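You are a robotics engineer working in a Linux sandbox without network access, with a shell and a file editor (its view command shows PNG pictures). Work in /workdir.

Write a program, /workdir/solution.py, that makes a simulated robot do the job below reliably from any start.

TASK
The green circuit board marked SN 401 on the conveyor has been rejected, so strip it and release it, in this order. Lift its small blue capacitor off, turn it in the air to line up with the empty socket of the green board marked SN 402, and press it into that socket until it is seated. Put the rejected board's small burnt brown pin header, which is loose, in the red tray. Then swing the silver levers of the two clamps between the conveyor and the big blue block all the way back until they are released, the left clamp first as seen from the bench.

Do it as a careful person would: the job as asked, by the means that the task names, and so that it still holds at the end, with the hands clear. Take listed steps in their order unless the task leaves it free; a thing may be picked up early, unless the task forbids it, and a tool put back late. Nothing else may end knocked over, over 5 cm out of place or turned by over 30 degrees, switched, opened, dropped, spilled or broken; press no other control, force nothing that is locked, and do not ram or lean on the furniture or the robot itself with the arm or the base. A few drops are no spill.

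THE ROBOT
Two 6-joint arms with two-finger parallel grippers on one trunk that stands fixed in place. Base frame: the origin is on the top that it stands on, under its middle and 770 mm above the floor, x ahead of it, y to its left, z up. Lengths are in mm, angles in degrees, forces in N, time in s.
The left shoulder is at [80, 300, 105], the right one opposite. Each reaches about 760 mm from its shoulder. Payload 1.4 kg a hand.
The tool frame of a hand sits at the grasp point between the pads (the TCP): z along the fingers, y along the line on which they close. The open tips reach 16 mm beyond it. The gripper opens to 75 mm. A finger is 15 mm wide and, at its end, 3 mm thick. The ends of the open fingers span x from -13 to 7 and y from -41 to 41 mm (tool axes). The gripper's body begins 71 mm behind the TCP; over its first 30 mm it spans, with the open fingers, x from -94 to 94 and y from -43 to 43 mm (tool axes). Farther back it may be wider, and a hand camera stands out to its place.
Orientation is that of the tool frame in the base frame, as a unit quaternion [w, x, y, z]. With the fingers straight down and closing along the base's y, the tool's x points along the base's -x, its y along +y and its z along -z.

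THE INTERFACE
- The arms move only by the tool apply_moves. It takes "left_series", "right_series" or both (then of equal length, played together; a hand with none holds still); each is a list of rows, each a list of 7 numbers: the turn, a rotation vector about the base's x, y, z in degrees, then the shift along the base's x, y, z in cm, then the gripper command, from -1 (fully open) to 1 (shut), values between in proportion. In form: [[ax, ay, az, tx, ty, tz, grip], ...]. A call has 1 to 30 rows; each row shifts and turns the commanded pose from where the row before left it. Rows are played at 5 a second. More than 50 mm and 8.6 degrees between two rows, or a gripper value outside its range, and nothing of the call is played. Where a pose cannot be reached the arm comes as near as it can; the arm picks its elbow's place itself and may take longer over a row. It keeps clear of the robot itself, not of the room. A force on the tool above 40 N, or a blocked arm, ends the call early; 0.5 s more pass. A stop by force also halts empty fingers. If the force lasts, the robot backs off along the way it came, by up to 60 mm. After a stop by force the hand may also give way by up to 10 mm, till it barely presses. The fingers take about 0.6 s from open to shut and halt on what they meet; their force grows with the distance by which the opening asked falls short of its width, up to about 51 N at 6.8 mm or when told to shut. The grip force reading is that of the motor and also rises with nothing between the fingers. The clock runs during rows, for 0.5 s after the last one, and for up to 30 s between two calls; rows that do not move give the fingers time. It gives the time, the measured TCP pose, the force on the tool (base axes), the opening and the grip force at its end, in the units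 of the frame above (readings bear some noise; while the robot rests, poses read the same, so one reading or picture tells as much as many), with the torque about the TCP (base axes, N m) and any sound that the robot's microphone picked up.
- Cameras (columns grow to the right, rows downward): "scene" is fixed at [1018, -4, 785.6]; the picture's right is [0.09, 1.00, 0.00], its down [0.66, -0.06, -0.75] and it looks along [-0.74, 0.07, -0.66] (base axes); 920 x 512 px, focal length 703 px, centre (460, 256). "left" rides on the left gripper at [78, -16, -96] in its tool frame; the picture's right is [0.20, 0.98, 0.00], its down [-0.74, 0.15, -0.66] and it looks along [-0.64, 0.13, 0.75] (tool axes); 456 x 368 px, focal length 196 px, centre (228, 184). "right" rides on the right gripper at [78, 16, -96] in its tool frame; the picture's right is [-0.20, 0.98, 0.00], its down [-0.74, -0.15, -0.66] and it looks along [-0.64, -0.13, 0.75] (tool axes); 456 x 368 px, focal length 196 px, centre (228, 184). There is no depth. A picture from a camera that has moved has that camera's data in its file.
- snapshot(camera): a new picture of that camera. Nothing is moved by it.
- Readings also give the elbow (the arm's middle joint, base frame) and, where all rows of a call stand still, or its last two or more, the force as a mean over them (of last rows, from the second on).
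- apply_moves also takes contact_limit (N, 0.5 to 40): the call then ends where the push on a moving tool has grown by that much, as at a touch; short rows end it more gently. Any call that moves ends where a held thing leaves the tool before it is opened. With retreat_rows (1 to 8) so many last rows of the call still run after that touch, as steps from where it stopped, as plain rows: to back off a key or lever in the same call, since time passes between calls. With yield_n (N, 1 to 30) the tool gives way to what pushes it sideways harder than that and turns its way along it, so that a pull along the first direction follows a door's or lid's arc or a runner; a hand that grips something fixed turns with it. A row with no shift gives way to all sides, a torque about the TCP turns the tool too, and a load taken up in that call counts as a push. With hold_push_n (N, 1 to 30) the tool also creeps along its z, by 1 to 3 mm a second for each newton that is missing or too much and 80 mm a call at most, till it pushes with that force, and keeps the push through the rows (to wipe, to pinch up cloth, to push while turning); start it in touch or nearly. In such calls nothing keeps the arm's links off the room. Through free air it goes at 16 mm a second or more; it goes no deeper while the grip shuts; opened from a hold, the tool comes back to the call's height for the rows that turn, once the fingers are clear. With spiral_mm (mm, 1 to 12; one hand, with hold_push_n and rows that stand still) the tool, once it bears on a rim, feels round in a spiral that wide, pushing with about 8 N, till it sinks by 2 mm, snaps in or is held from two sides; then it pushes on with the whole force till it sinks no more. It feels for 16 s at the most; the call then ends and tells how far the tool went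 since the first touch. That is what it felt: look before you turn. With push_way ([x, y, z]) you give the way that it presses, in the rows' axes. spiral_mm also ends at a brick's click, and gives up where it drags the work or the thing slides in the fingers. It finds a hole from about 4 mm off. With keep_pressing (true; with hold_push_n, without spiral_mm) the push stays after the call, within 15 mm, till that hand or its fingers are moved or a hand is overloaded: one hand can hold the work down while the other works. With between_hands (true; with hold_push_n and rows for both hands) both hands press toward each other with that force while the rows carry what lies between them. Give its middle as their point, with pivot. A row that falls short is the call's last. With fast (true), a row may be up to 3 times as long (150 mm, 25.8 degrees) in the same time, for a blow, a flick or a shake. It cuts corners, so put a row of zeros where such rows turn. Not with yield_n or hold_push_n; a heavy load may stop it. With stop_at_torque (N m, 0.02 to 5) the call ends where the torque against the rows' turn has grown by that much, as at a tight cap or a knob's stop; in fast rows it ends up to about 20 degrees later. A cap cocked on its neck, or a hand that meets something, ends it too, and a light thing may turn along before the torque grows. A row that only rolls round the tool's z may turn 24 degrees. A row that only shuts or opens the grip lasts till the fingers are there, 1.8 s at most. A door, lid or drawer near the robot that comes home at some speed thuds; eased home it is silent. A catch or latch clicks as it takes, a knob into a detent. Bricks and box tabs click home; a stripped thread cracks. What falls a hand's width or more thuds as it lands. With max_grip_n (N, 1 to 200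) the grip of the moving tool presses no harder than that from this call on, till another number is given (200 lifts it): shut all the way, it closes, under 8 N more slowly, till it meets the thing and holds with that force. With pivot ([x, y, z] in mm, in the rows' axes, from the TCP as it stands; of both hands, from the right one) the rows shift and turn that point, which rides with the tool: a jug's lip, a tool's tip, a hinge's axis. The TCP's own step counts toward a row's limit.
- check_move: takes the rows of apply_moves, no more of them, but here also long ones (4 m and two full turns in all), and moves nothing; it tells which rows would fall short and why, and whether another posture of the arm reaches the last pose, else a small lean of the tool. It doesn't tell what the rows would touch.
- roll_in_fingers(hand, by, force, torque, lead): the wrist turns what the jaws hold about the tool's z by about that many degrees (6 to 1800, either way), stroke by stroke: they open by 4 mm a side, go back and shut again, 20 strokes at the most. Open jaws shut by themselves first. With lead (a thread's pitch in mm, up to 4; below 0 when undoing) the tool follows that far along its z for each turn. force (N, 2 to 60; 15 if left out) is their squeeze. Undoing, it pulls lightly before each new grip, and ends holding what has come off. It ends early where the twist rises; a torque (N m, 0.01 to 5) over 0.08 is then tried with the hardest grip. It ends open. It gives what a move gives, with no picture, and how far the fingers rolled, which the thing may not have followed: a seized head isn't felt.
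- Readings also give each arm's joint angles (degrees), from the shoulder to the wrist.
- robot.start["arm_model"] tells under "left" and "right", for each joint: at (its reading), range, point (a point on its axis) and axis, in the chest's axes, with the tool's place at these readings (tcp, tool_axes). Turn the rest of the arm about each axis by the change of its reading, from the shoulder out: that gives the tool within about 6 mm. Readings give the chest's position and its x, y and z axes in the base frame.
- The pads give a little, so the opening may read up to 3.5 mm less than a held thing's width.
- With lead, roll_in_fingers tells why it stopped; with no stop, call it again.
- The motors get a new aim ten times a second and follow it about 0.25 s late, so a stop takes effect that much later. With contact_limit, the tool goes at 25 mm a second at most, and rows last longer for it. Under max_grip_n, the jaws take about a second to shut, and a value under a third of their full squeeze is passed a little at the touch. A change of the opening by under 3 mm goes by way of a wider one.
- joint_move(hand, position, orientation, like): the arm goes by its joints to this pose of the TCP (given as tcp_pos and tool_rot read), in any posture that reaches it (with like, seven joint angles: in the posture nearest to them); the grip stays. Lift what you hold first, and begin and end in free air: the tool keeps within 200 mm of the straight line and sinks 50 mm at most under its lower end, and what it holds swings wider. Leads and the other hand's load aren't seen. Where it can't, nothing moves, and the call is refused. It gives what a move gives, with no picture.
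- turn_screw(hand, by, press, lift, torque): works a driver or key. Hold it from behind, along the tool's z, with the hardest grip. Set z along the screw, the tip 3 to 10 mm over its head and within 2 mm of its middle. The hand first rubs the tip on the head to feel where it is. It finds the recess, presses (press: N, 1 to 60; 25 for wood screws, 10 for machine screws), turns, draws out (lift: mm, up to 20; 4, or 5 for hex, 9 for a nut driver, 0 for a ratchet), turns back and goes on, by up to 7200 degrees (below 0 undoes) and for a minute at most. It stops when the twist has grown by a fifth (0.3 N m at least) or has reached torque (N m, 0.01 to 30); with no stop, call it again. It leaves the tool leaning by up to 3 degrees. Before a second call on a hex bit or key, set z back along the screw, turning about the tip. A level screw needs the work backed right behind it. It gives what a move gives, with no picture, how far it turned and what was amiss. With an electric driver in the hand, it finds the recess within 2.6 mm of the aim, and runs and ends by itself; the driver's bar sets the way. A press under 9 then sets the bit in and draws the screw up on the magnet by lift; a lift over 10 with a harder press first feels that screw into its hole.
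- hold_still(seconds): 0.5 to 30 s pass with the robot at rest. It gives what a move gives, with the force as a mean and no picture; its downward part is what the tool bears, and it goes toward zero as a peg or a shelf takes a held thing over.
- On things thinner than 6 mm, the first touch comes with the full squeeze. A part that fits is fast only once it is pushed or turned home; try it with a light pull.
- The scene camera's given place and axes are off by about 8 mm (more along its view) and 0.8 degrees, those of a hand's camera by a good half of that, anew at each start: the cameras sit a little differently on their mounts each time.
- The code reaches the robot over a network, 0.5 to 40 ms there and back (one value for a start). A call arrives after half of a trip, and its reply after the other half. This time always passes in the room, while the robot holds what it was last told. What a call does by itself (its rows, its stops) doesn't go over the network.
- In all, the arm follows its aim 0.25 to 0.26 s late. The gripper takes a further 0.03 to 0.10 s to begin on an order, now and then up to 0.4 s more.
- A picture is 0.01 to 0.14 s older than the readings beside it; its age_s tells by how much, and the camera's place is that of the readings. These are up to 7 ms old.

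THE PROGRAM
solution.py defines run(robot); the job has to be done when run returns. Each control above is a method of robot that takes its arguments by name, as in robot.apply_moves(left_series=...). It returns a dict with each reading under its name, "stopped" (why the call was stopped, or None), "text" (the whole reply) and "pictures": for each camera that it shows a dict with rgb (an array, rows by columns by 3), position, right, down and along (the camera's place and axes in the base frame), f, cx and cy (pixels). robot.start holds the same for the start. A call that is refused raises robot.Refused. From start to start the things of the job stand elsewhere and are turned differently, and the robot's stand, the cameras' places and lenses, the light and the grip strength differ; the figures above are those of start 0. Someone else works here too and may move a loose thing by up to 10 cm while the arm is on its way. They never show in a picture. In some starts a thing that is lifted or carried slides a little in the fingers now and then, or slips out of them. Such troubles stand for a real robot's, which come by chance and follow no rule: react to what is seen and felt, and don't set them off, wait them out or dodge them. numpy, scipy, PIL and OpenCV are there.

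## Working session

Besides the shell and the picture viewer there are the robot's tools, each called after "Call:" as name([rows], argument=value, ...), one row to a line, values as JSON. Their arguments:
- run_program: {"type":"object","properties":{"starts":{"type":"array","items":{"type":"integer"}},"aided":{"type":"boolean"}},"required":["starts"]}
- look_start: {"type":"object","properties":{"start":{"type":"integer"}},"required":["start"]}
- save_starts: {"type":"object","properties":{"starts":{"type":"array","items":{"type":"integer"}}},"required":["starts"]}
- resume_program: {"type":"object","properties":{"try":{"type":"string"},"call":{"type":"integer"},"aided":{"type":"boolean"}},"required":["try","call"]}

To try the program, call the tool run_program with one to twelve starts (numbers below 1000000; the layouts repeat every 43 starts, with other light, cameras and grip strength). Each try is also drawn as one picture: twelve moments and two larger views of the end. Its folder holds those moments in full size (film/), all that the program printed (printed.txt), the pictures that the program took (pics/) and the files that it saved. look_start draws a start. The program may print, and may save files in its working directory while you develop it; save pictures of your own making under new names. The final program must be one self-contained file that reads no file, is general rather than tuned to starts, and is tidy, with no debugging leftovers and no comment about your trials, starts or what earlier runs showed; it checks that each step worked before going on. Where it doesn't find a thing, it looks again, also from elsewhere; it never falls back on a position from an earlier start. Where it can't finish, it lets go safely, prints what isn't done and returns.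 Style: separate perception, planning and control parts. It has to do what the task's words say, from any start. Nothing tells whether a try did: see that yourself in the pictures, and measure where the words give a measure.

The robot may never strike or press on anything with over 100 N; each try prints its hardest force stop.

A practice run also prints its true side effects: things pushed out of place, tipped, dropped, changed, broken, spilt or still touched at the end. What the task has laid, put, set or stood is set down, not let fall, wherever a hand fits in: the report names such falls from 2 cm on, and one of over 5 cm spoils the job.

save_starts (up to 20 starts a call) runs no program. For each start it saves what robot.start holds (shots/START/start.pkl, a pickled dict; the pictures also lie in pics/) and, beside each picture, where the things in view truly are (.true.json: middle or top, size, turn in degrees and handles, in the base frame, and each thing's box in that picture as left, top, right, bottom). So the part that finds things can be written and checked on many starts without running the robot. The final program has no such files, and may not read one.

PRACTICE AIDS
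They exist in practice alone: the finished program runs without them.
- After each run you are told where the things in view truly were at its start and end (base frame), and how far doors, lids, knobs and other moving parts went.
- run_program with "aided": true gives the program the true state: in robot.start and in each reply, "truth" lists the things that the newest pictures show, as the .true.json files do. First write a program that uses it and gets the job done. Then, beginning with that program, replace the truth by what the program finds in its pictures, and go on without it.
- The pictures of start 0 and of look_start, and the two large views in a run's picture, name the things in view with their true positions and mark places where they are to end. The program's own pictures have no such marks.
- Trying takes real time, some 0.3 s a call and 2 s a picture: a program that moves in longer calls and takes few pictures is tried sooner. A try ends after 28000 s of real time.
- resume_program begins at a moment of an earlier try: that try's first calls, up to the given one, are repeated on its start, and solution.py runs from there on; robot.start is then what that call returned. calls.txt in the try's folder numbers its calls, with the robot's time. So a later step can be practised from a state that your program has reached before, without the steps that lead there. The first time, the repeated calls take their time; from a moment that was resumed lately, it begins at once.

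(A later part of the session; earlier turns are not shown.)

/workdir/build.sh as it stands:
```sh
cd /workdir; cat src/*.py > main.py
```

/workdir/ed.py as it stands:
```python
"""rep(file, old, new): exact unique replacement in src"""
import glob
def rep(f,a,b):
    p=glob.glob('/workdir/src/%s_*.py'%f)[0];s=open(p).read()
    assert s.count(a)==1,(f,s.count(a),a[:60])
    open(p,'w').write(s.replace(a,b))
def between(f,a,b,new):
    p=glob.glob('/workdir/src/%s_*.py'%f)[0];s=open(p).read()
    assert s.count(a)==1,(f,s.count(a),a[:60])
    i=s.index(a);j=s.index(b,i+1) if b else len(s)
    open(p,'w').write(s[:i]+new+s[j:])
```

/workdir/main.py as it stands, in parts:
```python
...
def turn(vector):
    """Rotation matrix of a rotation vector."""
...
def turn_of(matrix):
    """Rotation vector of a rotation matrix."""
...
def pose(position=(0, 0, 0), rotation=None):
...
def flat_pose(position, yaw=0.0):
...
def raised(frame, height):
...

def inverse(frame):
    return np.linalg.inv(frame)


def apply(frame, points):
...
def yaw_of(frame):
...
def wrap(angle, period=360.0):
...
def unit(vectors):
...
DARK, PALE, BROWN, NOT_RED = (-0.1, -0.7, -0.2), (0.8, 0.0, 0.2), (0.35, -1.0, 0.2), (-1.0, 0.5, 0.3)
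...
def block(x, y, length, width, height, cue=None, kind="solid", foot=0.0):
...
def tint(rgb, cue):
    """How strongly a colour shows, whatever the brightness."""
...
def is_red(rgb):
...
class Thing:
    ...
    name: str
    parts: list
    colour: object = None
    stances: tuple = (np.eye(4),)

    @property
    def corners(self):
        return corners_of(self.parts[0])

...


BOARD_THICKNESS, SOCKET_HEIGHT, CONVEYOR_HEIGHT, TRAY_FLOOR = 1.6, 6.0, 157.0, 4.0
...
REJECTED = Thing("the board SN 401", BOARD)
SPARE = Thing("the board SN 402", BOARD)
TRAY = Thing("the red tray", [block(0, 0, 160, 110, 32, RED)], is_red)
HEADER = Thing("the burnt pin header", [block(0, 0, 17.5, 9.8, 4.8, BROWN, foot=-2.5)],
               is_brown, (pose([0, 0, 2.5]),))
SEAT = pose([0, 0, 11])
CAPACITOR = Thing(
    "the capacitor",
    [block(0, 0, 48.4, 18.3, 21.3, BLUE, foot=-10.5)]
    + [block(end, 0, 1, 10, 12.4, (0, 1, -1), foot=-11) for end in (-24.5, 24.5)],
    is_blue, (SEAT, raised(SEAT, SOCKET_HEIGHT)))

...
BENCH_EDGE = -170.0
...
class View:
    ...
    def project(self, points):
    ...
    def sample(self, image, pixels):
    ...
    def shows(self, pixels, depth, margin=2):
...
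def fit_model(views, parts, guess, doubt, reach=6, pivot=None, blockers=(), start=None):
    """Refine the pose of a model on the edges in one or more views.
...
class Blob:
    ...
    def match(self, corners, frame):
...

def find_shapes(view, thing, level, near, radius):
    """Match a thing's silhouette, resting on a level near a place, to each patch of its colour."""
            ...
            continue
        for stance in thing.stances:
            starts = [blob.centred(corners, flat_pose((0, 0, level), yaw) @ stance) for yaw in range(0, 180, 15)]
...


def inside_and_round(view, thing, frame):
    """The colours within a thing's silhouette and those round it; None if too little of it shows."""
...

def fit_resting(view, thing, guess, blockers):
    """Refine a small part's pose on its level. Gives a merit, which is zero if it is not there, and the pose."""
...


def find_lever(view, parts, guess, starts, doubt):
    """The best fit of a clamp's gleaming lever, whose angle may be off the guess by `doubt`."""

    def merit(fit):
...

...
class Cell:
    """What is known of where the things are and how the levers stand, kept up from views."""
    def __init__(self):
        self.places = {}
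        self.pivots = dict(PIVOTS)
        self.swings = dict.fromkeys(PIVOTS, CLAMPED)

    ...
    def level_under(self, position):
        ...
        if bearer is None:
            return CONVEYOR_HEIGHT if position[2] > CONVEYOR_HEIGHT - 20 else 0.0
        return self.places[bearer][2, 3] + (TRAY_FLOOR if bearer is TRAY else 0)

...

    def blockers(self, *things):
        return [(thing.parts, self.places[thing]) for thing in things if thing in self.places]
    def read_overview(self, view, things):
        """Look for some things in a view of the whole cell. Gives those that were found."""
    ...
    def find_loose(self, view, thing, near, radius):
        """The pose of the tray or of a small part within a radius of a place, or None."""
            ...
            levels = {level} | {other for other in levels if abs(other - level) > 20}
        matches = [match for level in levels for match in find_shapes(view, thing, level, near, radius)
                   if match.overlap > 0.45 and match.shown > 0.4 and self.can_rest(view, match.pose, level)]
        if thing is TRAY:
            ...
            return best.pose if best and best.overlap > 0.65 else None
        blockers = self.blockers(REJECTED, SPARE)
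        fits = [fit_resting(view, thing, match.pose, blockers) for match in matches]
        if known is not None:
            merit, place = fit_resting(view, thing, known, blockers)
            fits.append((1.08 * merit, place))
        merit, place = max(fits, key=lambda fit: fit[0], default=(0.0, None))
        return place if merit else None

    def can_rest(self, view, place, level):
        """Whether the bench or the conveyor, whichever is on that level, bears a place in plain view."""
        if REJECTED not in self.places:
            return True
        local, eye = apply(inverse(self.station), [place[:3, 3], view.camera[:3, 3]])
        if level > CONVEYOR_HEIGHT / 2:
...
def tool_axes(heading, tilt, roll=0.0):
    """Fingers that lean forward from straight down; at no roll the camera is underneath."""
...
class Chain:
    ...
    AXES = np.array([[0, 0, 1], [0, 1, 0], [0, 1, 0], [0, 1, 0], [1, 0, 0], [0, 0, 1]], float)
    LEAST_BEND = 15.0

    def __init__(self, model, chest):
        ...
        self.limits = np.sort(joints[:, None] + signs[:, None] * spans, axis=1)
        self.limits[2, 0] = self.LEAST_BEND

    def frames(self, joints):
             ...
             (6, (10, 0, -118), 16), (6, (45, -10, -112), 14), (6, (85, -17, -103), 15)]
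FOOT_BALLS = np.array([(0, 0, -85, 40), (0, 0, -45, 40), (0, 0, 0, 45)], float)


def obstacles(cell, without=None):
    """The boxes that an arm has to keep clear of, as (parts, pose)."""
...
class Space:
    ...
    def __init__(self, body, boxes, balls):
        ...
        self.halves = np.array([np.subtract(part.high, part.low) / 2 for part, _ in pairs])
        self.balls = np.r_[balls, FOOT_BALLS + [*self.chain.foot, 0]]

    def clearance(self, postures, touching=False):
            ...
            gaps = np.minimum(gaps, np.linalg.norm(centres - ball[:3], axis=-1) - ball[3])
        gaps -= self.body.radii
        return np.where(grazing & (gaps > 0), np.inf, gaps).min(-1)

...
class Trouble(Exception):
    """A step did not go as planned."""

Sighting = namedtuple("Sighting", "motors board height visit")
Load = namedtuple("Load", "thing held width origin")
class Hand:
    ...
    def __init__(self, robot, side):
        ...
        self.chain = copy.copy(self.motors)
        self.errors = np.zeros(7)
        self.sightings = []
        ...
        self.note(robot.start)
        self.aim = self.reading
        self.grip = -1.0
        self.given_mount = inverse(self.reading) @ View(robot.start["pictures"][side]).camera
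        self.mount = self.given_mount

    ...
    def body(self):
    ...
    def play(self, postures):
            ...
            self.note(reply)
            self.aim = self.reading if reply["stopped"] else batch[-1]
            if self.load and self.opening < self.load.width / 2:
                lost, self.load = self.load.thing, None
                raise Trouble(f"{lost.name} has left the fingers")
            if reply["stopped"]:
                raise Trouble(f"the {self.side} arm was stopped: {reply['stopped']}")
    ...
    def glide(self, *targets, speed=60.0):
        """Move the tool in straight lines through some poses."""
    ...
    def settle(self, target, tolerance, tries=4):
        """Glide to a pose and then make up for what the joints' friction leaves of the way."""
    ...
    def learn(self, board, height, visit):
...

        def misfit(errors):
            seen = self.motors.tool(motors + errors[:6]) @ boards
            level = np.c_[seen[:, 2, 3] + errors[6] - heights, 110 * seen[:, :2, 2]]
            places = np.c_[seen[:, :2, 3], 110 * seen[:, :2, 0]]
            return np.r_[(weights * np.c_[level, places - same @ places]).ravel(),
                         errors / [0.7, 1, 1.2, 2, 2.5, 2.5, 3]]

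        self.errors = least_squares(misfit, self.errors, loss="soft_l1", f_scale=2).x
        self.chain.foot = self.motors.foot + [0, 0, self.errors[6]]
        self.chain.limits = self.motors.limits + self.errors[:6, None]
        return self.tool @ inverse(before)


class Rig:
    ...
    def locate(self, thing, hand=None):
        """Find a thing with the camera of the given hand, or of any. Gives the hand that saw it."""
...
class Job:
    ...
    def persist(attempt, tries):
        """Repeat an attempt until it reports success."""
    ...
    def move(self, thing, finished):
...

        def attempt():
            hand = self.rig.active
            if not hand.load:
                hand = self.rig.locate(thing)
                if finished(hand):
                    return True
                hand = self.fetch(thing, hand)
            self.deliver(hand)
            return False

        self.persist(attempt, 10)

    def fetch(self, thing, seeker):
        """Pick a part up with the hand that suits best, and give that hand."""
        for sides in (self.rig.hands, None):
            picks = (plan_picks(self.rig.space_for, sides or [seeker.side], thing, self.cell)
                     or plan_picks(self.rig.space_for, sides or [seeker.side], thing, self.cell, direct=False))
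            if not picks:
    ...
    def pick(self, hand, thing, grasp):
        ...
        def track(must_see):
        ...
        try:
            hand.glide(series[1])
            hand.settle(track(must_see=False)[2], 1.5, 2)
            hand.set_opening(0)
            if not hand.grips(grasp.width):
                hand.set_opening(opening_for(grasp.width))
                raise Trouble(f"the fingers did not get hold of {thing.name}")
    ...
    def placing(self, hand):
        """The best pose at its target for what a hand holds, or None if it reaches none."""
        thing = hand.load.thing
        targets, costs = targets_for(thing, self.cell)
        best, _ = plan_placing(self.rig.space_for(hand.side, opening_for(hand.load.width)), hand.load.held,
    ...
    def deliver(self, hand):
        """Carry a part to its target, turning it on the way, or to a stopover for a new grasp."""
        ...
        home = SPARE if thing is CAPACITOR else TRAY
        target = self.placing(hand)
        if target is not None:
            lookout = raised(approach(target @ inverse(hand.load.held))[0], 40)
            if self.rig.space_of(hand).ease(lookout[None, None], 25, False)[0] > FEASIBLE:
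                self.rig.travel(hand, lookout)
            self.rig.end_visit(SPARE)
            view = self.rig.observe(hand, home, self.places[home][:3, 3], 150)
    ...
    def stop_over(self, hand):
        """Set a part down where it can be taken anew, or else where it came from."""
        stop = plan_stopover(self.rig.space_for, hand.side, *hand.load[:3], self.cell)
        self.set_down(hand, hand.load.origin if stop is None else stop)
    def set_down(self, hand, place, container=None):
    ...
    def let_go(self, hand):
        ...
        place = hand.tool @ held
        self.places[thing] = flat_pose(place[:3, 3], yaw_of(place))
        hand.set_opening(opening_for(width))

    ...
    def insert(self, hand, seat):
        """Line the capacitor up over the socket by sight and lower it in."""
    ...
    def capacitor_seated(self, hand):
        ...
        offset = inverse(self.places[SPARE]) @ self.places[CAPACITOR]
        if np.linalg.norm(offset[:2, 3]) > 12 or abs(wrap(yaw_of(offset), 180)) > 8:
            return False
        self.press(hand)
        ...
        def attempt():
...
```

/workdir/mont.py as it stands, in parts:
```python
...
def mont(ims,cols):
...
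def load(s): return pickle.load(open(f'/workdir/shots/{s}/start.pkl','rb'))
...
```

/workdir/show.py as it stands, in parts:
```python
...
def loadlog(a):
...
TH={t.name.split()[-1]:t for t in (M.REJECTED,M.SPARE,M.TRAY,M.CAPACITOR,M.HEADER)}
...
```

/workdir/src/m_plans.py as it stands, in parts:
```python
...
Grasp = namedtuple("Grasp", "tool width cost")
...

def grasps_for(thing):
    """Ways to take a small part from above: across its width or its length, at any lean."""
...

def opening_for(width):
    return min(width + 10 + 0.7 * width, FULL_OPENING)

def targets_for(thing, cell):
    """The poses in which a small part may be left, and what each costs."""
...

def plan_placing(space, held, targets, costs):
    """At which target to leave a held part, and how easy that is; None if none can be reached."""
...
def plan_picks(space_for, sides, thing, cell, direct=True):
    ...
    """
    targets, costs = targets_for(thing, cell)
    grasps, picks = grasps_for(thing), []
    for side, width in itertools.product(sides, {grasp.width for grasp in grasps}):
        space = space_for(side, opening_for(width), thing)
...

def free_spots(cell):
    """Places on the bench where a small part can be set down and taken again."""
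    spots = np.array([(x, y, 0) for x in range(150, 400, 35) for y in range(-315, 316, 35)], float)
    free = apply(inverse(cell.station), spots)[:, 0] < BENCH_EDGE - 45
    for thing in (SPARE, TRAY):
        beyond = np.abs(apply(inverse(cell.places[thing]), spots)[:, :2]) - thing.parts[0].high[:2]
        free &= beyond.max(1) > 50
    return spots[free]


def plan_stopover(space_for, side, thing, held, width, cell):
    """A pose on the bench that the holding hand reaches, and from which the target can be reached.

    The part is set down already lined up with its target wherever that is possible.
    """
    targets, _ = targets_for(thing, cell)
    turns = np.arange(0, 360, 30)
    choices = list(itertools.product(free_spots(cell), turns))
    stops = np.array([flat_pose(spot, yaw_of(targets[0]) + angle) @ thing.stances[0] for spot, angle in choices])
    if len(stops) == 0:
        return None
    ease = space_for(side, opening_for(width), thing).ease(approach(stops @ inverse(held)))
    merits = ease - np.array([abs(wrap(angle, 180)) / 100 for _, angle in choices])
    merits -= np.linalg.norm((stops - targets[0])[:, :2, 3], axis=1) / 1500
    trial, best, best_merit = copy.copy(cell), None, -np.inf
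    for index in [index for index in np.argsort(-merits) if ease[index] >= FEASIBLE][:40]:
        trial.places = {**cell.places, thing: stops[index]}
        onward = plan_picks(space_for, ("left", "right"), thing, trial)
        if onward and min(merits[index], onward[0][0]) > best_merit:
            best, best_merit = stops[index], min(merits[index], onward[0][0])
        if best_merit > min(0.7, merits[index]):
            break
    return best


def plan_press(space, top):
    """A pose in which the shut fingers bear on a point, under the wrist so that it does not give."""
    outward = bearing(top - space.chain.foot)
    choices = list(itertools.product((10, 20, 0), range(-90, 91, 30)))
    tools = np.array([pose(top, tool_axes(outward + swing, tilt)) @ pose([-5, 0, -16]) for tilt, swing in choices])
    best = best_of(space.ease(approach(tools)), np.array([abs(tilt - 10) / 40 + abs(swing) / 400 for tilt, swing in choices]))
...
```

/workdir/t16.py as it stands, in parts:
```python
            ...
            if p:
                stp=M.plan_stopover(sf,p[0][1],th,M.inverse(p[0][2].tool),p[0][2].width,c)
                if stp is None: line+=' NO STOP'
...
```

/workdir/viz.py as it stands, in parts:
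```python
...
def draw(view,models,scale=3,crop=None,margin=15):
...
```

View /workdir/v/m.png

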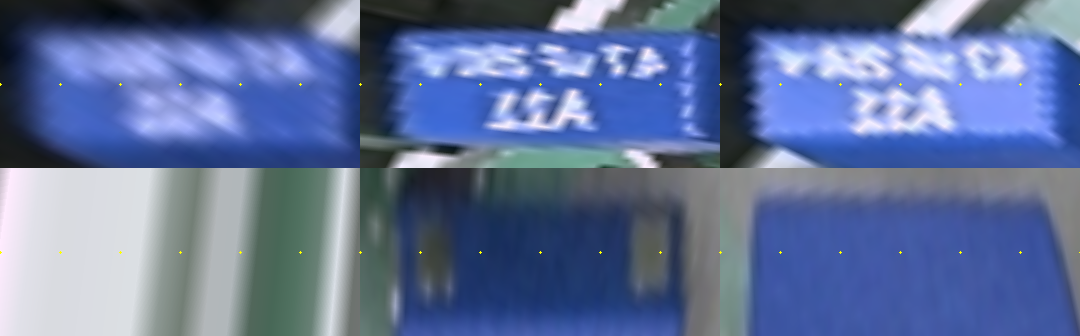

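```bash
cd /workdir; cat > /tmp/e2.py <<'EOF'
import sys; sys.path.insert(0,'/workdir')
from ed import rep, between
# --- geometry / models
rep('a','''def inverse(frame):''','''def rolled(angle, height=0.0):
    return pose([0, 0, height], turn([angle, 0, 0]))


def levelled(frame):
    return flat_pose(frame[:3, 3], yaw_of(frame))


def roll_of(frame):
    """How far a pose is rolled about its x axis, to the nearest quarter turn."""
    return 90 * round(np.degrees(np.arctan2(frame[2, 1], frame[2, 2])) / 90)


def inverse(frame):''')
rep('b','''    stances: tuple = (np.eye(4),)
''','''    stances: tuple = (np.eye(4),)
    marks: tuple = ()
''')
rep('b','is_brown, (pose([0, 0, 2.5]),))','is_brown, (rolled(0, 2.5), rolled(90, 5), rolled(180, 8)))')
rep('b','''SEAT = pose([0, 0, 11])
''','''SEAT = pose([0, 0, 11])
# Pale marks tell which way up a thing lies: a patch on one, a plain patch beside it, and their normal.
Mark = namedtuple("Mark", "pale plain normal")
LETTERING = block(0, 0, 38, 13, 0, foot=10.8)
''')
rep('b','''    is_blue, (SEAT, raised(SEAT, SOCKET_HEIGHT)))''','''    is_blue, (SEAT, raised(SEAT, SOCKET_HEIGHT), rolled(90, 9.5), rolled(-90, 9.5), rolled(180, 11)),
    (Mark(LETTERING, LETTERING, (0, 0, 1)),
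     *(Mark(block(25 * end, 0, 0, 5, 3, foot=-9.5), block(24 * end, 0, 0, 8, 3, foot=5), (end, 0, 0))
       for end in (-1, 1)),
     *(Mark(block(18 * end, 0, 3, 8, 0, foot=-10.5), block(0, 0, 20, 8, 0, foot=-10.5), (0, 0, -1))
       for end in (-1, 1))))''')
between('f','def fit_resting(','def find_lever(','''def marks_shown(view, thing, frame):
    """One for each mark that shows where a pose has it, less one for each that is missing."""
    shares = np.array(list(itertools.product(np.linspace(0, 1, 6), repeat=3)))
    score = 0.0
    for mark in thing.marks:
        points = np.array([part.low + shares * np.subtract(part.high, part.low) for part in mark[:2]])
        pixels, depth = view.project(apply(frame, points))
        shown = view.shows(pixels, depth)
        facing = unit(apply(inverse(frame), view.camera[:3, 3]) - points[0, 0]) @ mark.normal
        if facing > 0.2 and shown.mean(1).min() > 0.4:
            paleness = tint(view.sample(view.rgb, pixels), (1, 0, 0))
            contrast = np.percentile(paleness[0, shown[0]], 80) - np.percentile(paleness[1, shown[1]], 20)
            score += min(2 * facing, 1) * np.clip(contrast / 0.13 - 1, -1, 1)
    return score


def fit_resting(view, thing, guess, blockers, play):
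    """Refine a small part's pose, which may leave its level by some play in mm.

    Gives a merit, which is zero if the part is not there, and the pose.
    """
    colours = inside_and_round(view, thing, guess)
    if colours is None:
        return 0.0, guess
    parts = [thing.parts[0]._replace(cue=NOT_RED)] if is_red(colours[1]).mean() > 0.5 else thing.parts
    doubt = [2.5, 2.5, 0.3 + play, 0.3 + 3 * play, 0.3 + 3 * play, 6]
    fit = fit_model([view], parts, guess, doubt, 4, blockers=blockers)
    colours = inside_and_round(view, thing, fit.pose)
    if fit.support < 0.5 + 0.05 * play or colours is None or thing.colour(colours[0]).mean() < 0.55:
        return 0.0, guess
    unlike = np.mean(np.linalg.norm(colours[1] - np.median(colours[0], 0), axis=1) > 25)
    if unlike < 0.8:
        return 0.0, guess
    odd = 0.05 * play + 0.08 * (roll_of(guess) != 0)
    return fit.support + 2 * unlike + 0.2 * marks_shown(view, thing, fit.pose) - odd, fit.pose


''')
between('g','''        blockers = self.blockers(REJECTED, SPARE)
        fits''','    def can_rest(','''        blockers = self.blockers(REJECTED, SPARE)
        guesses = [match.pose for match in matches]
        fits = [fit_resting(view, thing, guess, blockers, 0) for guess in guesses]
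        if known is not None:
            merit, place = fit_resting(view, thing, known, blockers, 0)
            fits.append((1.04 * merit, place))
        if thing in self.handled:
            likeliest = sorted(matches, key=lambda match: -match.overlap)[:10]
            fits += [fit_resting(view, thing, match.pose, blockers, 2) for match in likeliest]
        merit, place = max(fits, key=lambda fit: fit[0], default=(0.0, None))
        return place if merit else None

''')
rep('g','''        guesses = [match.pose for match in matches]
        fits = [fit_resting(view, thing, guess, blockers, 0) for guess in guesses]
''','''        fits = [fit_resting(view, thing, match.pose, blockers, 0) for match in matches]
''')
rep('g','''        matches = [match for level in levels for match in find_shapes(view, thing, level, near, radius)
''','''        stances = [stance for stance in thing.stances if thing in self.handled or roll_of(stance) == 0]
        matches = [match for level in levels for match in find_shapes(view, thing, stances, level, near, radius)
''')
rep('g','''        self.places = {}
''','''        self.places = {}
        self.handled = set()
''')
rep('f','def find_shapes(view, thing, level, near, radius):','def find_shapes(view, thing, stances, level, near, radius):')
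rep('f','for stance in thing.stances:','for stance in stances:')

# --- arm errors with a shift of the foot
rep('p','self.errors = np.zeros(7)','self.errors = np.zeros(9)')
rep('p','''        self.aim = self.reading
        self.grip = -1.0
''','''        self.aim = self.reading
        self.home = self.posture
        self.grip = -1.0
''')
between('p','''        def misfit(errors):''','''        return self.tool @ inverse(before)''','''        def misfit(errors):
            seen = pose(errors[6:]) @ self.motors.tool(motors + errors[:6]) @ boards
            level = np.c_[seen[:, 2, 3] - heights, 110 * seen[:, :2, 2]]
            places = np.c_[seen[:, :2, 3], 110 * seen[:, :2, 0]]
            astray = (self.motors.tool(self.home + errors[:6]) - self.motors.tool(self.home))[:3, 3] + errors[6:]
            return np.r_[(weights * np.c_[level, places - same @ places]).ravel(),
                         errors[:6] / [0.7, 1, 1.2, 2, 2.5, 2.5], astray / 3]

        self.errors = least_squares(misfit, self.errors, loss="soft_l1", f_scale=2).x
        self.chain.foot = self.motors.foot + self.errors[6:]
        self.chain.limits = self.motors.limits + self.errors[:6, None]
''')

# --- the robot's own keep-out
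rep('l','''FOOT_BALLS = np.array([(0, 0, -85, 40), (0, 0, -45, 40), (0, 0, 0, 45)], float)
''','''FOOT_BALLS = np.array([(0, 0, -85, 40), (0, 0, -45, 40), (0, 0, 0, 45)], float)
# The robot does not let a wrist or hand come nearer than this to its own foot.
KEEP_OUT = np.array([(0, 0, -85, 92), (0, 0, -45, 92), (0, 0, 0, 68)], float)
''')
rep('l','''        self.balls = np.r_[balls, FOOT_BALLS + [*self.chain.foot, 0]]
''','''        self.balls = balls
''')
rep('l','''        gaps -= self.body.radii
''','''        for ball in KEEP_OUT + [*self.chain.foot, self.chain.caution]:
            away = np.linalg.norm(centres - ball[:3], axis=-1) - ball[3]
            gaps = np.where(self.body.numbers > 2, np.minimum(gaps, away), gaps)
        gaps -= self.body.radii
''')
rep('k','''    LEAST_BEND = 15.0
''','''    BENDS = (15.0, 150.0)
''')
rep('k','''        self.limits[2, 0] = self.LEAST_BEND
''','''        self.limits[2] = self.BENDS
        self.caution = 0.0
''')
rep('p','''            self.aim = self.reading if reply["stopped"] else batch[-1]
            if self.load and self.opening < self.load.width / 2:
                lost, self.load = self.load.thing, None
                raise Trouble(f"{lost.name} has left the fingers")
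''','''            fell_short = "out of reach" in reply["text"]
            self.aim = self.reading if reply["stopped"] or fell_short else batch[-1]
            if self.load and self.opening < self.load.width / 2:
                lost, self.load = self.load.thing, None
                raise Dropped(lost, self.tool)
            if fell_short and "robot's body" in reply["text"]:
                self.chain.caution += 6
                raise Trouble(f"the {self.side} arm came too near the robot")
''')
rep('p','''Sighting = namedtuple(''','''class Dropped(Trouble):
    """A part has left the fingers, at some pose of the tool."""

    def __init__(self, thing, tool):
        super().__init__(f"{thing.name} has left the fingers")
        self.position = tool[:3, 3]


Sighting = namedtuple(''')

# --- grasps in any stance, righting
between('m','def grasps_for(thing):','def opening_for(','''def toppled(thing, place):
    return thing is CAPACITOR and roll_of(place) != 0


def grasps_for(thing, place):
    """Ways to take a small part from above: across its width or its length, at any lean."""
    lying = inverse(levelled(place)) @ place
    length, width, height = np.ptp(apply(rolled(roll_of(place)), thing.corners), axis=0)
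    floor, side_cost, end_cost = (-1.0, 0.0, 0.25) if thing is CAPACITOR else (-0.6 - height / 2, 0.3, 0.0)
    if roll_of(place):
        floor, side_cost, end_cost = min(floor, -3.5), 0.5, 0.0
    grasps = []
    for heading, tilt in itertools.product(range(0, 360, 90), range(-40 if toppled(thing, place) else -10, 67, 2)):
        axes = tool_axes(heading, tilt)
        pad, lowest = axes @ [1, 0, 9], min((axes @ [x, 0, 16])[2] for x in (-5, 7))
        span, cost = (length, end_cost) if heading % 180 else (width, side_cost)
        tool = inverse(lying) @ pose([-pad[0], -pad[1], floor - lowest], axes)
        grasps.append(Grasp(tool, span, cost + abs(tilt - 20) / 120))
    return grasps


''')
between('m','def targets_for(thing, cell):','def plan_placing(','''def free_spots(cell):
    """Places on the bench where a small part can be set down and taken again."""
    spots = np.array([(x, y, 0) for x in range(150, 400, 35) for y in range(-315, 316, 35)], float)
    free = apply(inverse(cell.station), spots)[:, 0] < BENCH_EDGE - 45
    for thing in (SPARE, TRAY):
        beyond = np.abs(apply(inverse(cell.places[thing]), spots)[:, :2]) - thing.parts[0].high[:2]
        free &= beyond.max(1) > 50
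    return spots[free]


def resting(thing, roll):
    """A part's pose when it is rolled by some angle and touches the level zero."""
    return rolled(roll, 0.3 - apply(rolled(roll), thing.corners)[:, 2].min())


def righting_targets(cell, origin):
    """Poses on the bench from which a toppled capacitor comes to rest a quarter turn nearer to upright."""
    roll = roll_of(origin)
    turns = [(sign * angle, (90 - angle) / 50) for angle in (90, 78, 66)
             for sign in ((1, -1) if abs(roll) == 180 else (-np.sign(roll),))]
    spots = sorted(free_spots(cell), key=lambda spot: np.linalg.norm(spot - origin[:3, 3]))[:40:2]
    choices = list(itertools.product(enumerate(spots), range(0, 360, 30), turns))
    targets = [flat_pose(spot, yaw) @ resting(CAPACITOR, roll + angle) for (_, spot), yaw, (angle, _) in choices]
    return np.reshape(targets, (-1, 4, 4)), np.array([rank / 100 + cost for (rank, _), _, (_, cost) in choices])


def targets_for(thing, cell, origin):
    """The poses in which a small part may be left next, and what each costs."""
    if toppled(thing, origin):
        return righting_targets(cell, origin)
    if thing is CAPACITOR:
        choices = list(itertools.product((0, 180), (0, -3, 3)))
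        targets = [cell.places[SPARE] @ SEAT @ pose(rotation=turn([0, 0, yaw]) @ turn([0, pitch, 0]))
                   for yaw, pitch in choices]
        return np.array(targets), np.array([abs(pitch) / 8 for _, pitch in choices])
    choices = list(itertools.product((-45, 0, 45), (-20, 0, 20), range(0, 360, 30), (0, -25, 25)))
    stances = {roll: resting(thing, roll_of(origin) + roll) for roll in (0, -25, 25)}
    targets = [cell.places[TRAY] @ flat_pose([x, y, TRAY_FLOOR + 3.8], yaw) @ stances[roll]
               for x, y, yaw, roll in choices]
    return np.array(targets), np.array([abs(x) / 250 + abs(y) / 120 + abs(roll) / 200 for x, y, _, roll in choices])


''')
rep('m','''    targets, costs = targets_for(thing, cell)
    grasps, picks = grasps_for(thing), []
''','''    targets, costs = targets_for(thing, cell, cell.places[thing])
    grasps, picks = grasps_for(thing, cell.places[thing]), []
''')
s=open('/workdir/src/m_plans.py').read();i=s.rindex('def free_spots(cell):');j=s.index('def plan_stopover(');open('/workdir/src/m_plans.py','w').write(s[:i]+s[j:])
between('m','def plan_stopover(','    if len(stops) == 0:','''def plan_stopover(space_for, side, load, cell):
    """A pose on the bench that the holding hand reaches, and from which the target can be reached.

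    The part is set down already lined up with its target wherever that is possible.
    """
    thing, held, width, origin = load
    home = cell.places[SPARE if thing is CAPACITOR else TRAY]
    choices = list(itertools.product(free_spots(cell), range(0, 360, 30)))
    stance = resting(thing, roll_of(origin))
    stops = np.array([flat_pose(spot, yaw_of(home) + angle) @ stance for spot, angle in choices])
''')
rep('m','(stops - targets[0])[:, :2, 3]','(stops - home)[:, :2, 3]')
rep('r','plan_stopover(self.rig.space_for, hand.side, *hand.load[:3], self.cell)','plan_stopover(self.rig.space_for, hand.side, hand.load, self.cell)')
rep('r','targets, costs = targets_for(thing, self.cell)','targets, costs = targets_for(thing, self.cell, hand.load.origin)')
rep('r','''        target = self.placing(hand)
        if target is not None:
            lookout''','''        target = self.placing(hand)
        if target is not None and toppled(thing, hand.load.origin):
            self.set_down(hand, target)
            return
        if target is not None:
            lookout''')
rep('r','''        self.places[thing] = flat_pose(place[:3, 3], yaw_of(place))
''','''        self.places[thing] = levelled(place) @ rolled(roll_of(place))
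''')
between('r','''        def attempt():
            hand = self.rig.active''','    def fetch(','''        def attempt():
            hand = self.rig.active
            try:
                if not hand.load:
                    hand = self.rig.locate(thing)
                    if finished(hand):
                        return True
                    hand = self.fetch(thing, hand)
                self.deliver(hand)
            except Dropped as drop:
                self.cell.note_fall(thing, drop.position)
                raise
            return False

        self.persist(attempt, 14)

''')
rep('r','''            hand.glide(series[1])
            hand.settle(track(must_see=False)[2], 1.5, 2)
''','''            hand.glide(series[1])
            grip = track(must_see=False)[2]
            self.cell.handled.add(thing)
            hand.settle(grip, 1.5, 3)
''')
rep('g','''    def blockers(self, *things):''','''    def note_fall(self, thing, position):
        """Expect a part straight below the place where it was lost."""
        self.places[thing] = flat_pose([*position[:2], self.level_under(position)]) @ thing.stances[0]

    def blockers(self, *things):''')
rep('g','''            return CONVEYOR_HEIGHT if position[2] > CONVEYOR_HEIGHT - 20 else 0.0
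''','''            beyond_bench = apply(inverse(self.station), position)[0] > BENCH_EDGE
            return CONVEYOR_HEIGHT if beyond_bench and position[2] > CONVEYOR_HEIGHT - 20 else 0.0
''')
rep('r','''        if np.linalg.norm(offset[:2, 3]) > 12 or abs(wrap(yaw_of(offset), 180)) > 8:
''','''        if np.linalg.norm(offset[:2, 3]) > 12 or abs(wrap(yaw_of(offset), 180)) > 8 or roll_of(offset):
''')
EOF
python /tmp/e2.py && sh build.sh && export OMP_NUM_THREADS=1 && sed -i 's/M.plan_stopover(sf,p\[0\]\[1\],th,M.inverse(p\[0\]\[2\].tool),p\[0\]\[2\].width,c)/M.plan_stopover(sf,p[0][1],M.Load(th,M.inverse(p[0][2].tool),p[0][2].width,c.places[th]),c)/' t16.py && timeout 560 python t16.py; cat t29.py
```

```text
0 [524. 124.] | l w18 t36 m0.87 0.1s | l w18 t30 m0.92 0.2s
1 [574.  24.] | l w18 t50 m0.19 0.1s | l w18 t46 m0.78 0.1s
2 [574. 124.] | l w18 t46 m0.78 0.1s | l w18 t36 m0.87 0.1s
3 [524.  74.] | l w18 t38 m0.85 0.0s | l w18 t40 m0.83 0.3s
4 [574.  74.] | none > l w18 t48 m0.77 stop [255.  35.] -0 l w18 t20 m1.00 0.8s | l w18 t40 m0.83 0.2s
5 [524.  74.] | l w18 t38 m0.15 0.1s | l w18 t38 m0.85 0.9s
6 [574.  24.] | l w18 t50 m0.75 0.1s | l w18 t46 m0.72 0.8s
7 [524.  74.] | l w18 t38 m0.85 0.1s | l w18 t32 m0.84 1.1s
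8 [524.  74.] | l w18 t38 m0.85 0.1s | l w18 t32 m0.90 0.2s
9 [524.  74.] | l w18 t38 m0.85 0.1s | l w18 t32 m0.84 1.1s
10 [524. 124.] | l w18 t34 m0.32 0.1s | l w18 t28 m0.87 0.7s
11 [574.  24.] | none > l w18 t50 m0.75 stop [220.  70.] 0 r w18 t20 m1.00 0.6s | l w18 t46 m0.78 0.1s
12 [574.  74.] | l w18 t46 m0.46 0.0s | l w18 t40 m0.83 0.1s
13 [524.  24.] | l w18 t42 m0.82 0.0s | l w18 t38 m0.85 0.2s
14 [574.  74.] | l w18 t48 m0.77 0.0s | l w18 t40 m0.83 0.1s
15 [574.  74.] | none > l w18 t48 m0.77 stop [220. 140.] 0 r w18 t20 m1.00 0.7s | l w18 t40 m0.83 0.1s
16 [574.  74.] | l w18 t46 m0.27 0.0s | l w18 t40 m0.83 0.1s
17 [574. 124.] | l w18 t46 m0.78 0.0s | l w18 t36 m0.87 0.1s
18 [524.  74.] | l w18 t38 m0.85 0.0s | l w18 t32 m0.90 0.1s
19 [524.  74.] | l w18 t38 m0.85 0.0s | l w18 t32 m0.90 0.1s
20 [574.  24.] | none > l w18 t50 m0.75 stop [ 255. -105.] 0 l w18 t12 m0.93 0.6s | l w18 t46 m0.78 0.1s
21 [524. 124.] | none > l w18 t36 m0.87 stop [255. 105.] 0 l w18 t12 m0.92 0.5s | l w18 t30 m0.92 0.1s
22 [524.  74.] | l w18 t38 m0.58 0.1s | l w18 t32 m0.84 0.5s
23 [524.  24.] | l w18 t42 m0.82 0.0s | r w18 t46 m0.72 0.5s
25 [524.  74.] | l w18 t38 m0.85 0.1s | l w18 t32 m0.90 0.2s
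26 [524. 124.] | l w18 t36 m0.87 0.1s | l w18 t30 m0.92 0.2s
27 [524.  74.] | none > l w18 t38 m0.85 stop [220. 140.] 0 r w18 t20 m1.00 0.7s | l w18 t38 m0.85 0.5s
28 [524.  74.] | l w18 t38 m0.85 0.1s | r w18 t54 m0.65 0.5s
29 [574.  74.] | none > l w18 t48 m0.77 stop [325. 315.] 0 l w18 t20 m1.00 0.5s | l w18 t40 m0.83 0.1s
30 [574.  74.] | l w18 t48 m0.77 0.0s | r w18 t60 m0.46 0.3s
31 [524.  74.] | none > l w18 t38 m0.85 stop [185. 105.] 0 r w18 t16 m0.97 0.7s | l w18 t38 m0.85 0.5s
33 [574.  24.] | l w18 t50 m0.75 0.1s | r w18 t52 m0.67 0.2s
34 [524.  74.] | l w18 t38 m0.85 0.0s | l w18 t38 m0.85 0.5s
35 [574. -76.] | none > r w48 t46 m0.53 stop [150. 105.] 0 l w18 t20 m1.00 0.7s | r w18 t40 m0.83 0.2s
36 [524.  74.] | l w18 t38 m0.85 0.0s | l w18 t32 m0.90 0.2s
37 [524.  74.] | l w18 t38 m0.85 0.0s | l w18 t32 m0.90 0.1s
38 [524.  74.] | r w48 t50 m0.46 0.1s | l w18 t32 m0.90 0.1s
39 [574.  24.] | l w18 t50 m0.75 0.0s | l w18 t46 m0.78 0.2s
40 [524. 124.] | l w18 t36 m0.64 0.1s | l w18 t30 m0.92 0.1s
41 [524.  74.] | l w18 t38 m0.61 0.1s | l w18 t32 m0.84 0.7s
42 [524.  74.] | l w18 t38 m0.85 0.0s | l w18 t38 m0.85 0.8s
"""header detection on all logged views, no prior"""
from show import *
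np.set_printoptions(precision=1,suppress=True)
for run in sys.argv[1:]:
    L=loadlog(run);out=[]
    for i,e in enumerate(L):
        P=e.get('places') or next((x['places'] for x in L[i:] if 'places' in x),None)
        if not P or '401' not in P: continue
        v=e['view'];c=M.Cell();c.places={TH[k]:p for k,p in P.items() if k!='header'}
        if e['side']=='scene': c.read_overview(v,[M.REJECTED,M.TRAY])
        h=c.find_loose(v,M.HEADER,v.camera[:3,3]*(e['side']!='scene'),700 if e['side']=='scene' else 350)
        T=c.places[M.REJECTED]@M.pose([0,-29,2.5]);px,d=v.project(T[:3,3])
        if h is not None:
            r=M.inverse(T)@h;f=M.fit_model([v],M.HEADER.parts,h,[2.5,2.5,.3,.3,.3,6],4,blockers=c.blockers(M.REJECTED))
            out.append('%d%s:%s%.0f s%.2f'%(i,e['side'][0],r[:2,3] if abs(r[:2,3]).max()<20 else h[:3,3].round(),M.wrap(M.yaw_of(r),180),f.support))
        elif v.shows(px,d) and v.camera[2,3]>165 and d<330: out.append('%d:-(%d)'%(i,d))
    print(run,' | '.join(out))
```

```bash
cd /workdir; export OMP_NUM_THREADS=1; cat > t36.py <<'EOF'
"""loose-part detection (all stances) on logged views, no prior; compares with truth via the boards"""
from show import *
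import time
np.set_printoptions(precision=0,suppress=True)
th=TH[sys.argv[1]];nm={'capacitor':'blue capacitor','header':'burnt pin header'}[sys.argv[1]]
for run in sys.argv[2:]:
    L=loadlog(run);out=[];t0=time.time();n=0
    for i,e in enumerate(L):
        P=e.get('places') or next((x['places'] for x in L[i:] if 'places' in x),None)
        if not P or '401' not in P or e.get('load'): continue
        v=e['view'];c=M.Cell();c.places={TH[k]:p for k,p in P.items() if k!=sys.argv[1]};c.handled={th}
        if e['side']=='scene': c.read_overview(v,[M.REJECTED,M.SPARE,M.TRAY])
        h=c.find_loose(v,th,v.camera[:3,3]*(e['side']!='scene'),700 if e['side']=='scene' else 350);n+=1
        T=[t for t in e['truth'] or [] if t['name']==nm]
        if h is not None:
            d=(h[:3,3]-T[0]['centre']) if T else h[:3,3]
            out.append('%d%s:%s y%.0f r%d/%s m%.1f'%(i,e['side'][0],d,M.wrap(M.yaw_of(h)-(T[0]['yaw'] if T else 0),180),M.roll_of(h),T[0]['tilt'] if T else '?',M.marks_shown(v,th,h)))
        elif T:
            px,d=v.project(T[0]['centre'])
            if v.shows(px,d) and (d<300 or e['side']=='scene') and (v.camera[2,3]>T[0]['centre'][2]): out.append('%d%s:MISS(%d)'%(i,e['side'][0],d))
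    print(run,'%.2fs'%((time.time()-t0)/n),' | '.join(out))
EOF
timeout 550 python t36.py capacitor 024_start11 024_start15 024_start5
```

```text
024_start11 1.89s 0s:[2. 8. 0.] y0 r0/0 m1.0 | 4l:[26. 20. -0.] y1 r0/0 m1.6 | 5l:[27. 20.  0.] y2 r0/0 m1.4 | 6l:[25. 15.  1.] y1 r0/0 m1.0 | 7l:[30. 12. -0.] y-0 r0/0 m1.0 | 15s:[-6.  8. -3.] y-5 r90/94 m1.5 | 16l:[25.  5. -2.] y3 r90/94 m1.6 | 17l:[24.  5. -2.] y1 r90/94 m1.0 | 18l:[23.  5. -2.] y2 r90/94 m0.8 | 19l:[24.  5. -2.] y0 r90/94 m1.0 | 20l:[23.  5. -2.] y2 r90/94 m0.8 | 21l:[24.  5. -2.] y0 r90/94 m1.0 | 22l:[23.  9. -2.] y1 r90/95 m1.0 | 23l:[24.  5. -2.] y1 r90/94 m1.2 | 24l:[23.  3. -2.] y-0 r90/94 m1.0 | 25l:[22.  2. -4.] y-0 r90/94 m1.0 | 26l:[23.  5. -2.] y2 r90/94 m1.2 | 27l:[23.  3. -2.] y1 r90/94 m1.0 | 28l:[21.  2. -3.] y0 r90/94 m1.0 | 29l:[24.  5. -2.] y2 r90/94 m1.1 | 30l:[23.  3. -2.] y1 r90/94 m1.0 | 31l:[21.  3. -3.] y0 r90/94 m1.0 | 32l:[23.  4. -2.] y1 r90/94 m1.2 | 33l:[23.  3. -2.] y1 r90/94 m1.0 | 34l:[21.  1. -3.] y-0 r90/94 m1.0 | 35l:[23.  5. -2.] y1 r90/94 m1.2 | 36l:[23.  3. -2.] y1 r90/94 m1.0 | 37l:[21.  2. -3.] y0 r90/94 m1.0 | 38l:[24.  5. -2.] y1 r90/94 m1.2 | 39l:[23.  3. -2.] y1 r90/94 m1.0 | 40l:[21.  2. -3.] y0 r90/94 m1.0
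024_start15 1.70s 0s:[-6.  3. -6.] y-0 r0/0 m1.6 | 5l:[ 8. -4. -0.] y1 r0/0 m1.6 | 6l:[ 13. -10.  -3.] y-1 r0/0 m1.6 | 7l:[ 4. -8.  0.] y-1 r0/0 m1.0 | 8l:[  6. -10.   1.] y-2 r0/0 m1.0 | 9l:[ 6. -4. -0.] y1 r180/0 m1.9 | 11r:[-1. -4. -0.] y-1 r0/0 m2.0 | 12r:[-1. -5. -0.] y-0 r0/0 m2.0 | 13r:[ -1. -11.  -0.] y-1 r0/0 m2.0 | 14r:[-2. -2. -0.] y0 r0/0 m1.7 | 15r:[-2. -3. -0.] y-1 r0/0 m2.0 | 16r:[-5. -3. -0.] y0 r0/0 m2.0 | 17r:[-5. -2. -0.] y1 r0/0 m2.0 | 23s:[-3.  8. -4.] y6 r90/1 m1.2 | 24l:[ 7. -3. -2.] y0 r0/1 m1.0 | 25l:[ 7. -5. -2.] y1 r0/1 m1.6 | 26l:[ 7. -3. -2.] y1 r0/1 m2.0 | 27l:[ 7. -2. -2.] y-3 r0/1 m0.6 | 28s:[-3.  8. -4.] y6 r90/1 m1.1 | 39s:[-3.  8. -4.] y6 r90/1 m1.2 | 43s:[-3.  8. -4.] y6 r90/1 m1.1 | 44s:[-3.  8. -4.] y6 r90/1 m1.2 | 48s:[-3.  8. -4.] y-0 r90/1 m0.9
024_start5 1.60s 0s:[-11.   5.  -6.] y0 r0/0 m1.7 | 8l:[ 5. -7. -0.] y-1 r0/0 m1.8 | 9l:[ 6. -7.  0.] y-1 r0/0 m1.7 | 10l:[  5. -10.   0.] y-2 r0/0 m1.5 | 11l:[ 6. -8.  1.] y-2 r0/0 m1.0 | 20l:[ 8. -4. -3.] y-2 r0/0 m1.7 | 21l:[10. -5. -3.] y-1 r0/0 m1.5 | 22l:[10. -6. -2.] y-2 r0/0 m1.0 | 23l:[ 8. -4. -2.] y-2 r0/0 m2.0 | 24s:[-5.  2. -2.] y-0 r0/0 m1.4 | 32s:[-5.  2. -2.] y-0 r0/0 m1.4 | 36s:[-5.  2. -2.] y-0 r0/0 m1.4 | 37s:[-5.  2. -2.] y-0 r0/0 m1.4 | 39r:[-3.  8. -2.] y-1 r0/0 m1.2 | 40r:[-2.  6. -2.] y-1 r0/0 m1.3 | 45s:[-5.  2. -2.] y-0 r0/0 m1.4
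```

```bash
cd /workdir; export OMP_NUM_THREADS=1; timeout 550 python t36.py header 024_start11 024_start15 024_start5 022_start23
```

```text
024_start11 0.90s 0s:MISS(813) | 4l:[25. 19. -3.] y1 r0/0 m0.0 | 5l:[26. 19. -2.] y3 r0/0 m0.0 | 6l:[24. 15. -2.] y5 r0/0 m0.0 | 7l:[25. 16. -2.] y3 r0/0 m0.0 | 14l:[25. 17. -3.] y-7 r0/0 m0.0 | 15s:[ 2.  8. -2.] y2 r0/0 m0.0 | 16l:MISS(287) | 18l:MISS(249) | 20l:MISS(249) | 26l:MISS(288) | 32l:[-227. -151. -159.] y90 r0/0 m0.0 | 35l:[-232. -150. -160.] y76 r0/0 m0.0
024_start15 1.90s 0s:MISS(793) | 5l:[ 7. -5. -3.] y8 r0/0 m0.0 | 6l:[ 6. -4. -3.] y3 r0/0 m0.0 | 7l:[ 4. -7. -2.] y0 r0/0 m0.0 | 8l:[ 3. -7. -2.] y3 r0/0 m0.0 | 22l:[ 6. -5. -3.] y-5 r0/0 m0.0 | 23s:[-0.  2. -3.] y-2 r0/0 m0.0 | 25l:[-247.  -79. -159.] y-45 r0/0 m0.0 | 28s:[-0.  2. -3.] y-2 r0/0 m0.0 | 29l:[ 6. -5. -3.] y0 r0/0 m0.0 | 30l:[ 5. -6. -3.] y-1 r0/0 m0.0 | 31l:[ 6. -4. -3.] y-1 r0/0 m0.0 | 32l:[ 3. -3. -0.] y-5 r90/0 m0.0 | 33l:[ 5. -6. -3.] y-3 r0/0 m0.0 | 34l:[ 5. -4. -3.] y-2 r0/0 m0.0 | 37l:[ 5. -6. -7.] y-1 r0/0 m0.0 | 38l:[ 7. -5. -7.] y3 r0/0 m0.0 | 39s:[-10.   4.  -8.] y-14 r0/0 m0.0 | 43s:[-10.   4.  -8.] y-14 r0/0 m0.0 | 44s:[-10.   4.  -8.] y-14 r0/0 m0.0 | 48s:[-10.   4.  -8.] y-14 r0/0 m0.0
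024_start5 2.44s 0s:[-7.  2. -3.] y-2 r0/0 m0.0 | 8l:[ 5. -6. -3.] y-0 r0/0 m0.0 | 9l:[ 6. -6. -2.] y-1 r0/0 m0.0 | 10l:[ 5. -9. -2.] y-3 r0/0 m0.0 | 11l:[ 5. -7. -2.] y0 r0/0 m0.0 | 24s:[-7.  2. -3.] y-1 r0/0 m0.0 | 25l:[ 6. -8. -3.] y-5 r0/0 m0.0 | 26l:[ 6. -6. -3.] y-6 r0/0 m0.0 | 27l:[ 6. -6. -2.] y-3 r0/0 m0.0 | 30l:[ 6. -6. -7.] y-3 r0/0 m0.0 | 31l:[ 7. -6. -7.] y-3 r0/0 m0.0 | 32s:[-11.   5.  -8.] y-5 r0/0 m0.0 | 36s:[-10.   5.  -7.] y7 r0/0 m0.0 | 37s:[-11.   5.  -8.] y-5 r0/0 m0.0 | 41r:[-0. -2. -8.] y-0 r0/0 m0.0 | 45s:[-10.   5.  -7.] y7 r0/0 m0.0
022_start23 1.58s 0s:[ 7.  9. -3.] y-1 r0/0 m0.0 | 4l:[ 1.  6. -3.] y6 r0/0 m0.0 | 5l:[-5.  8. -4.] y2 r0/0 m0.0 | 6l:[-4.  4. -2.] y-2 r0/0 m0.0 | 16s:[-525. -607. -157.] y-16 r90/0 m0.0 | 17l:[-2.  6. -3.] y5 r0/0 m0.0 | 18l:[-6.  4.  0.] y0 r90/0 m0.0 | 19l:[-2.  7. -2.] y-8 r0/0 m0.0 | 22l:[  2. -12.  -8.] y1 r0/0 m0.0 | 23l:[  1. -11.  -7.] y1 r0/0 m0.0
```

```bash
cd /workdir; export OMP_NUM_THREADS=1; cat > t37.py <<'EOF'
from show import *
ims=[]
for a in sys.argv[1:]:
    run,i,name=a.split(':');L=loadlog(run);i=int(i);e=L[i];th=TH[name]
    P=e.get('places') or next((x['places'] for x in L[i:] if 'places' in x),None)
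    v=e['view'];c=M.Cell();c.places={TH[k]:p for k,p in P.items() if k!=name};c.handled={th}
    if e['side']=='scene': c.read_overview(v,[M.REJECTED,M.SPARE,M.TRAY])
    h=c.find_loose(v,th,v.camera[:3,3]*(e['side']!='scene'),700 if e['side']=='scene' else 350)
    if h is None: print(a,'none');continue
    f=M.fit_model([v],th.parts,h,[.1]*6,2);ins,ring=M.inside_and_round(v,th,h)
    print(a,'%.2f n%d'%(f.support,f.count),np.median(ins,0),len(ins),M.turn_of(M.inverse(M.levelled(h))@h).round())
    p=v.project(h[:3,3])[0].astype(int);r=25 if name=='header' else 75
    ims.append(lab(draw(v,[(th.parts,h)],300//(2*r),(max(p[0]-r,0),max(p[1]-r,0),p[0]+r,p[1]+r))[::-1,::-1],i))
cv2.imwrite('v/m.png',mont(ims,4))
EOF
python t37.py 024_start11:32:header 024_start11:35:header 024_start15:25:header 022_start23:16:header 024_start15:32:header 022_start23:18:header 024_start15:9:capacitor 024_start15:37:header
```

```text
024_start11:32:header 0.50 n4 [44.5 21.5 18. ] 28 [ 0. -0.  0.]
024_start11:35:header 0.50 n3 [47.  22.5 18.5] 24 [-0.  0.  0.]
024_start15:25:header 0.80 n4 [46. 21. 18.] 21 [ 0. -0.  0.]
022_start23:16:header 0.64 n9 [14. 14. 11.] 60 [90.  0. -0.]
024_start15:32:header 0.68 n15 [78. 69. 62.] 195 [90.  0. -0.]
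022_start23:18:header 0.92 n22 [115. 104.  99.] 259 [90. -0.  0.]
024_start15:9:capacitor 0.87 n61 [ 76.  94. 160.] 1283 [180.  -0.   0.]
024_start15:37:header 0.00 n0 [74. 59. 53.] 160 [ 0.  0. -0.]
```

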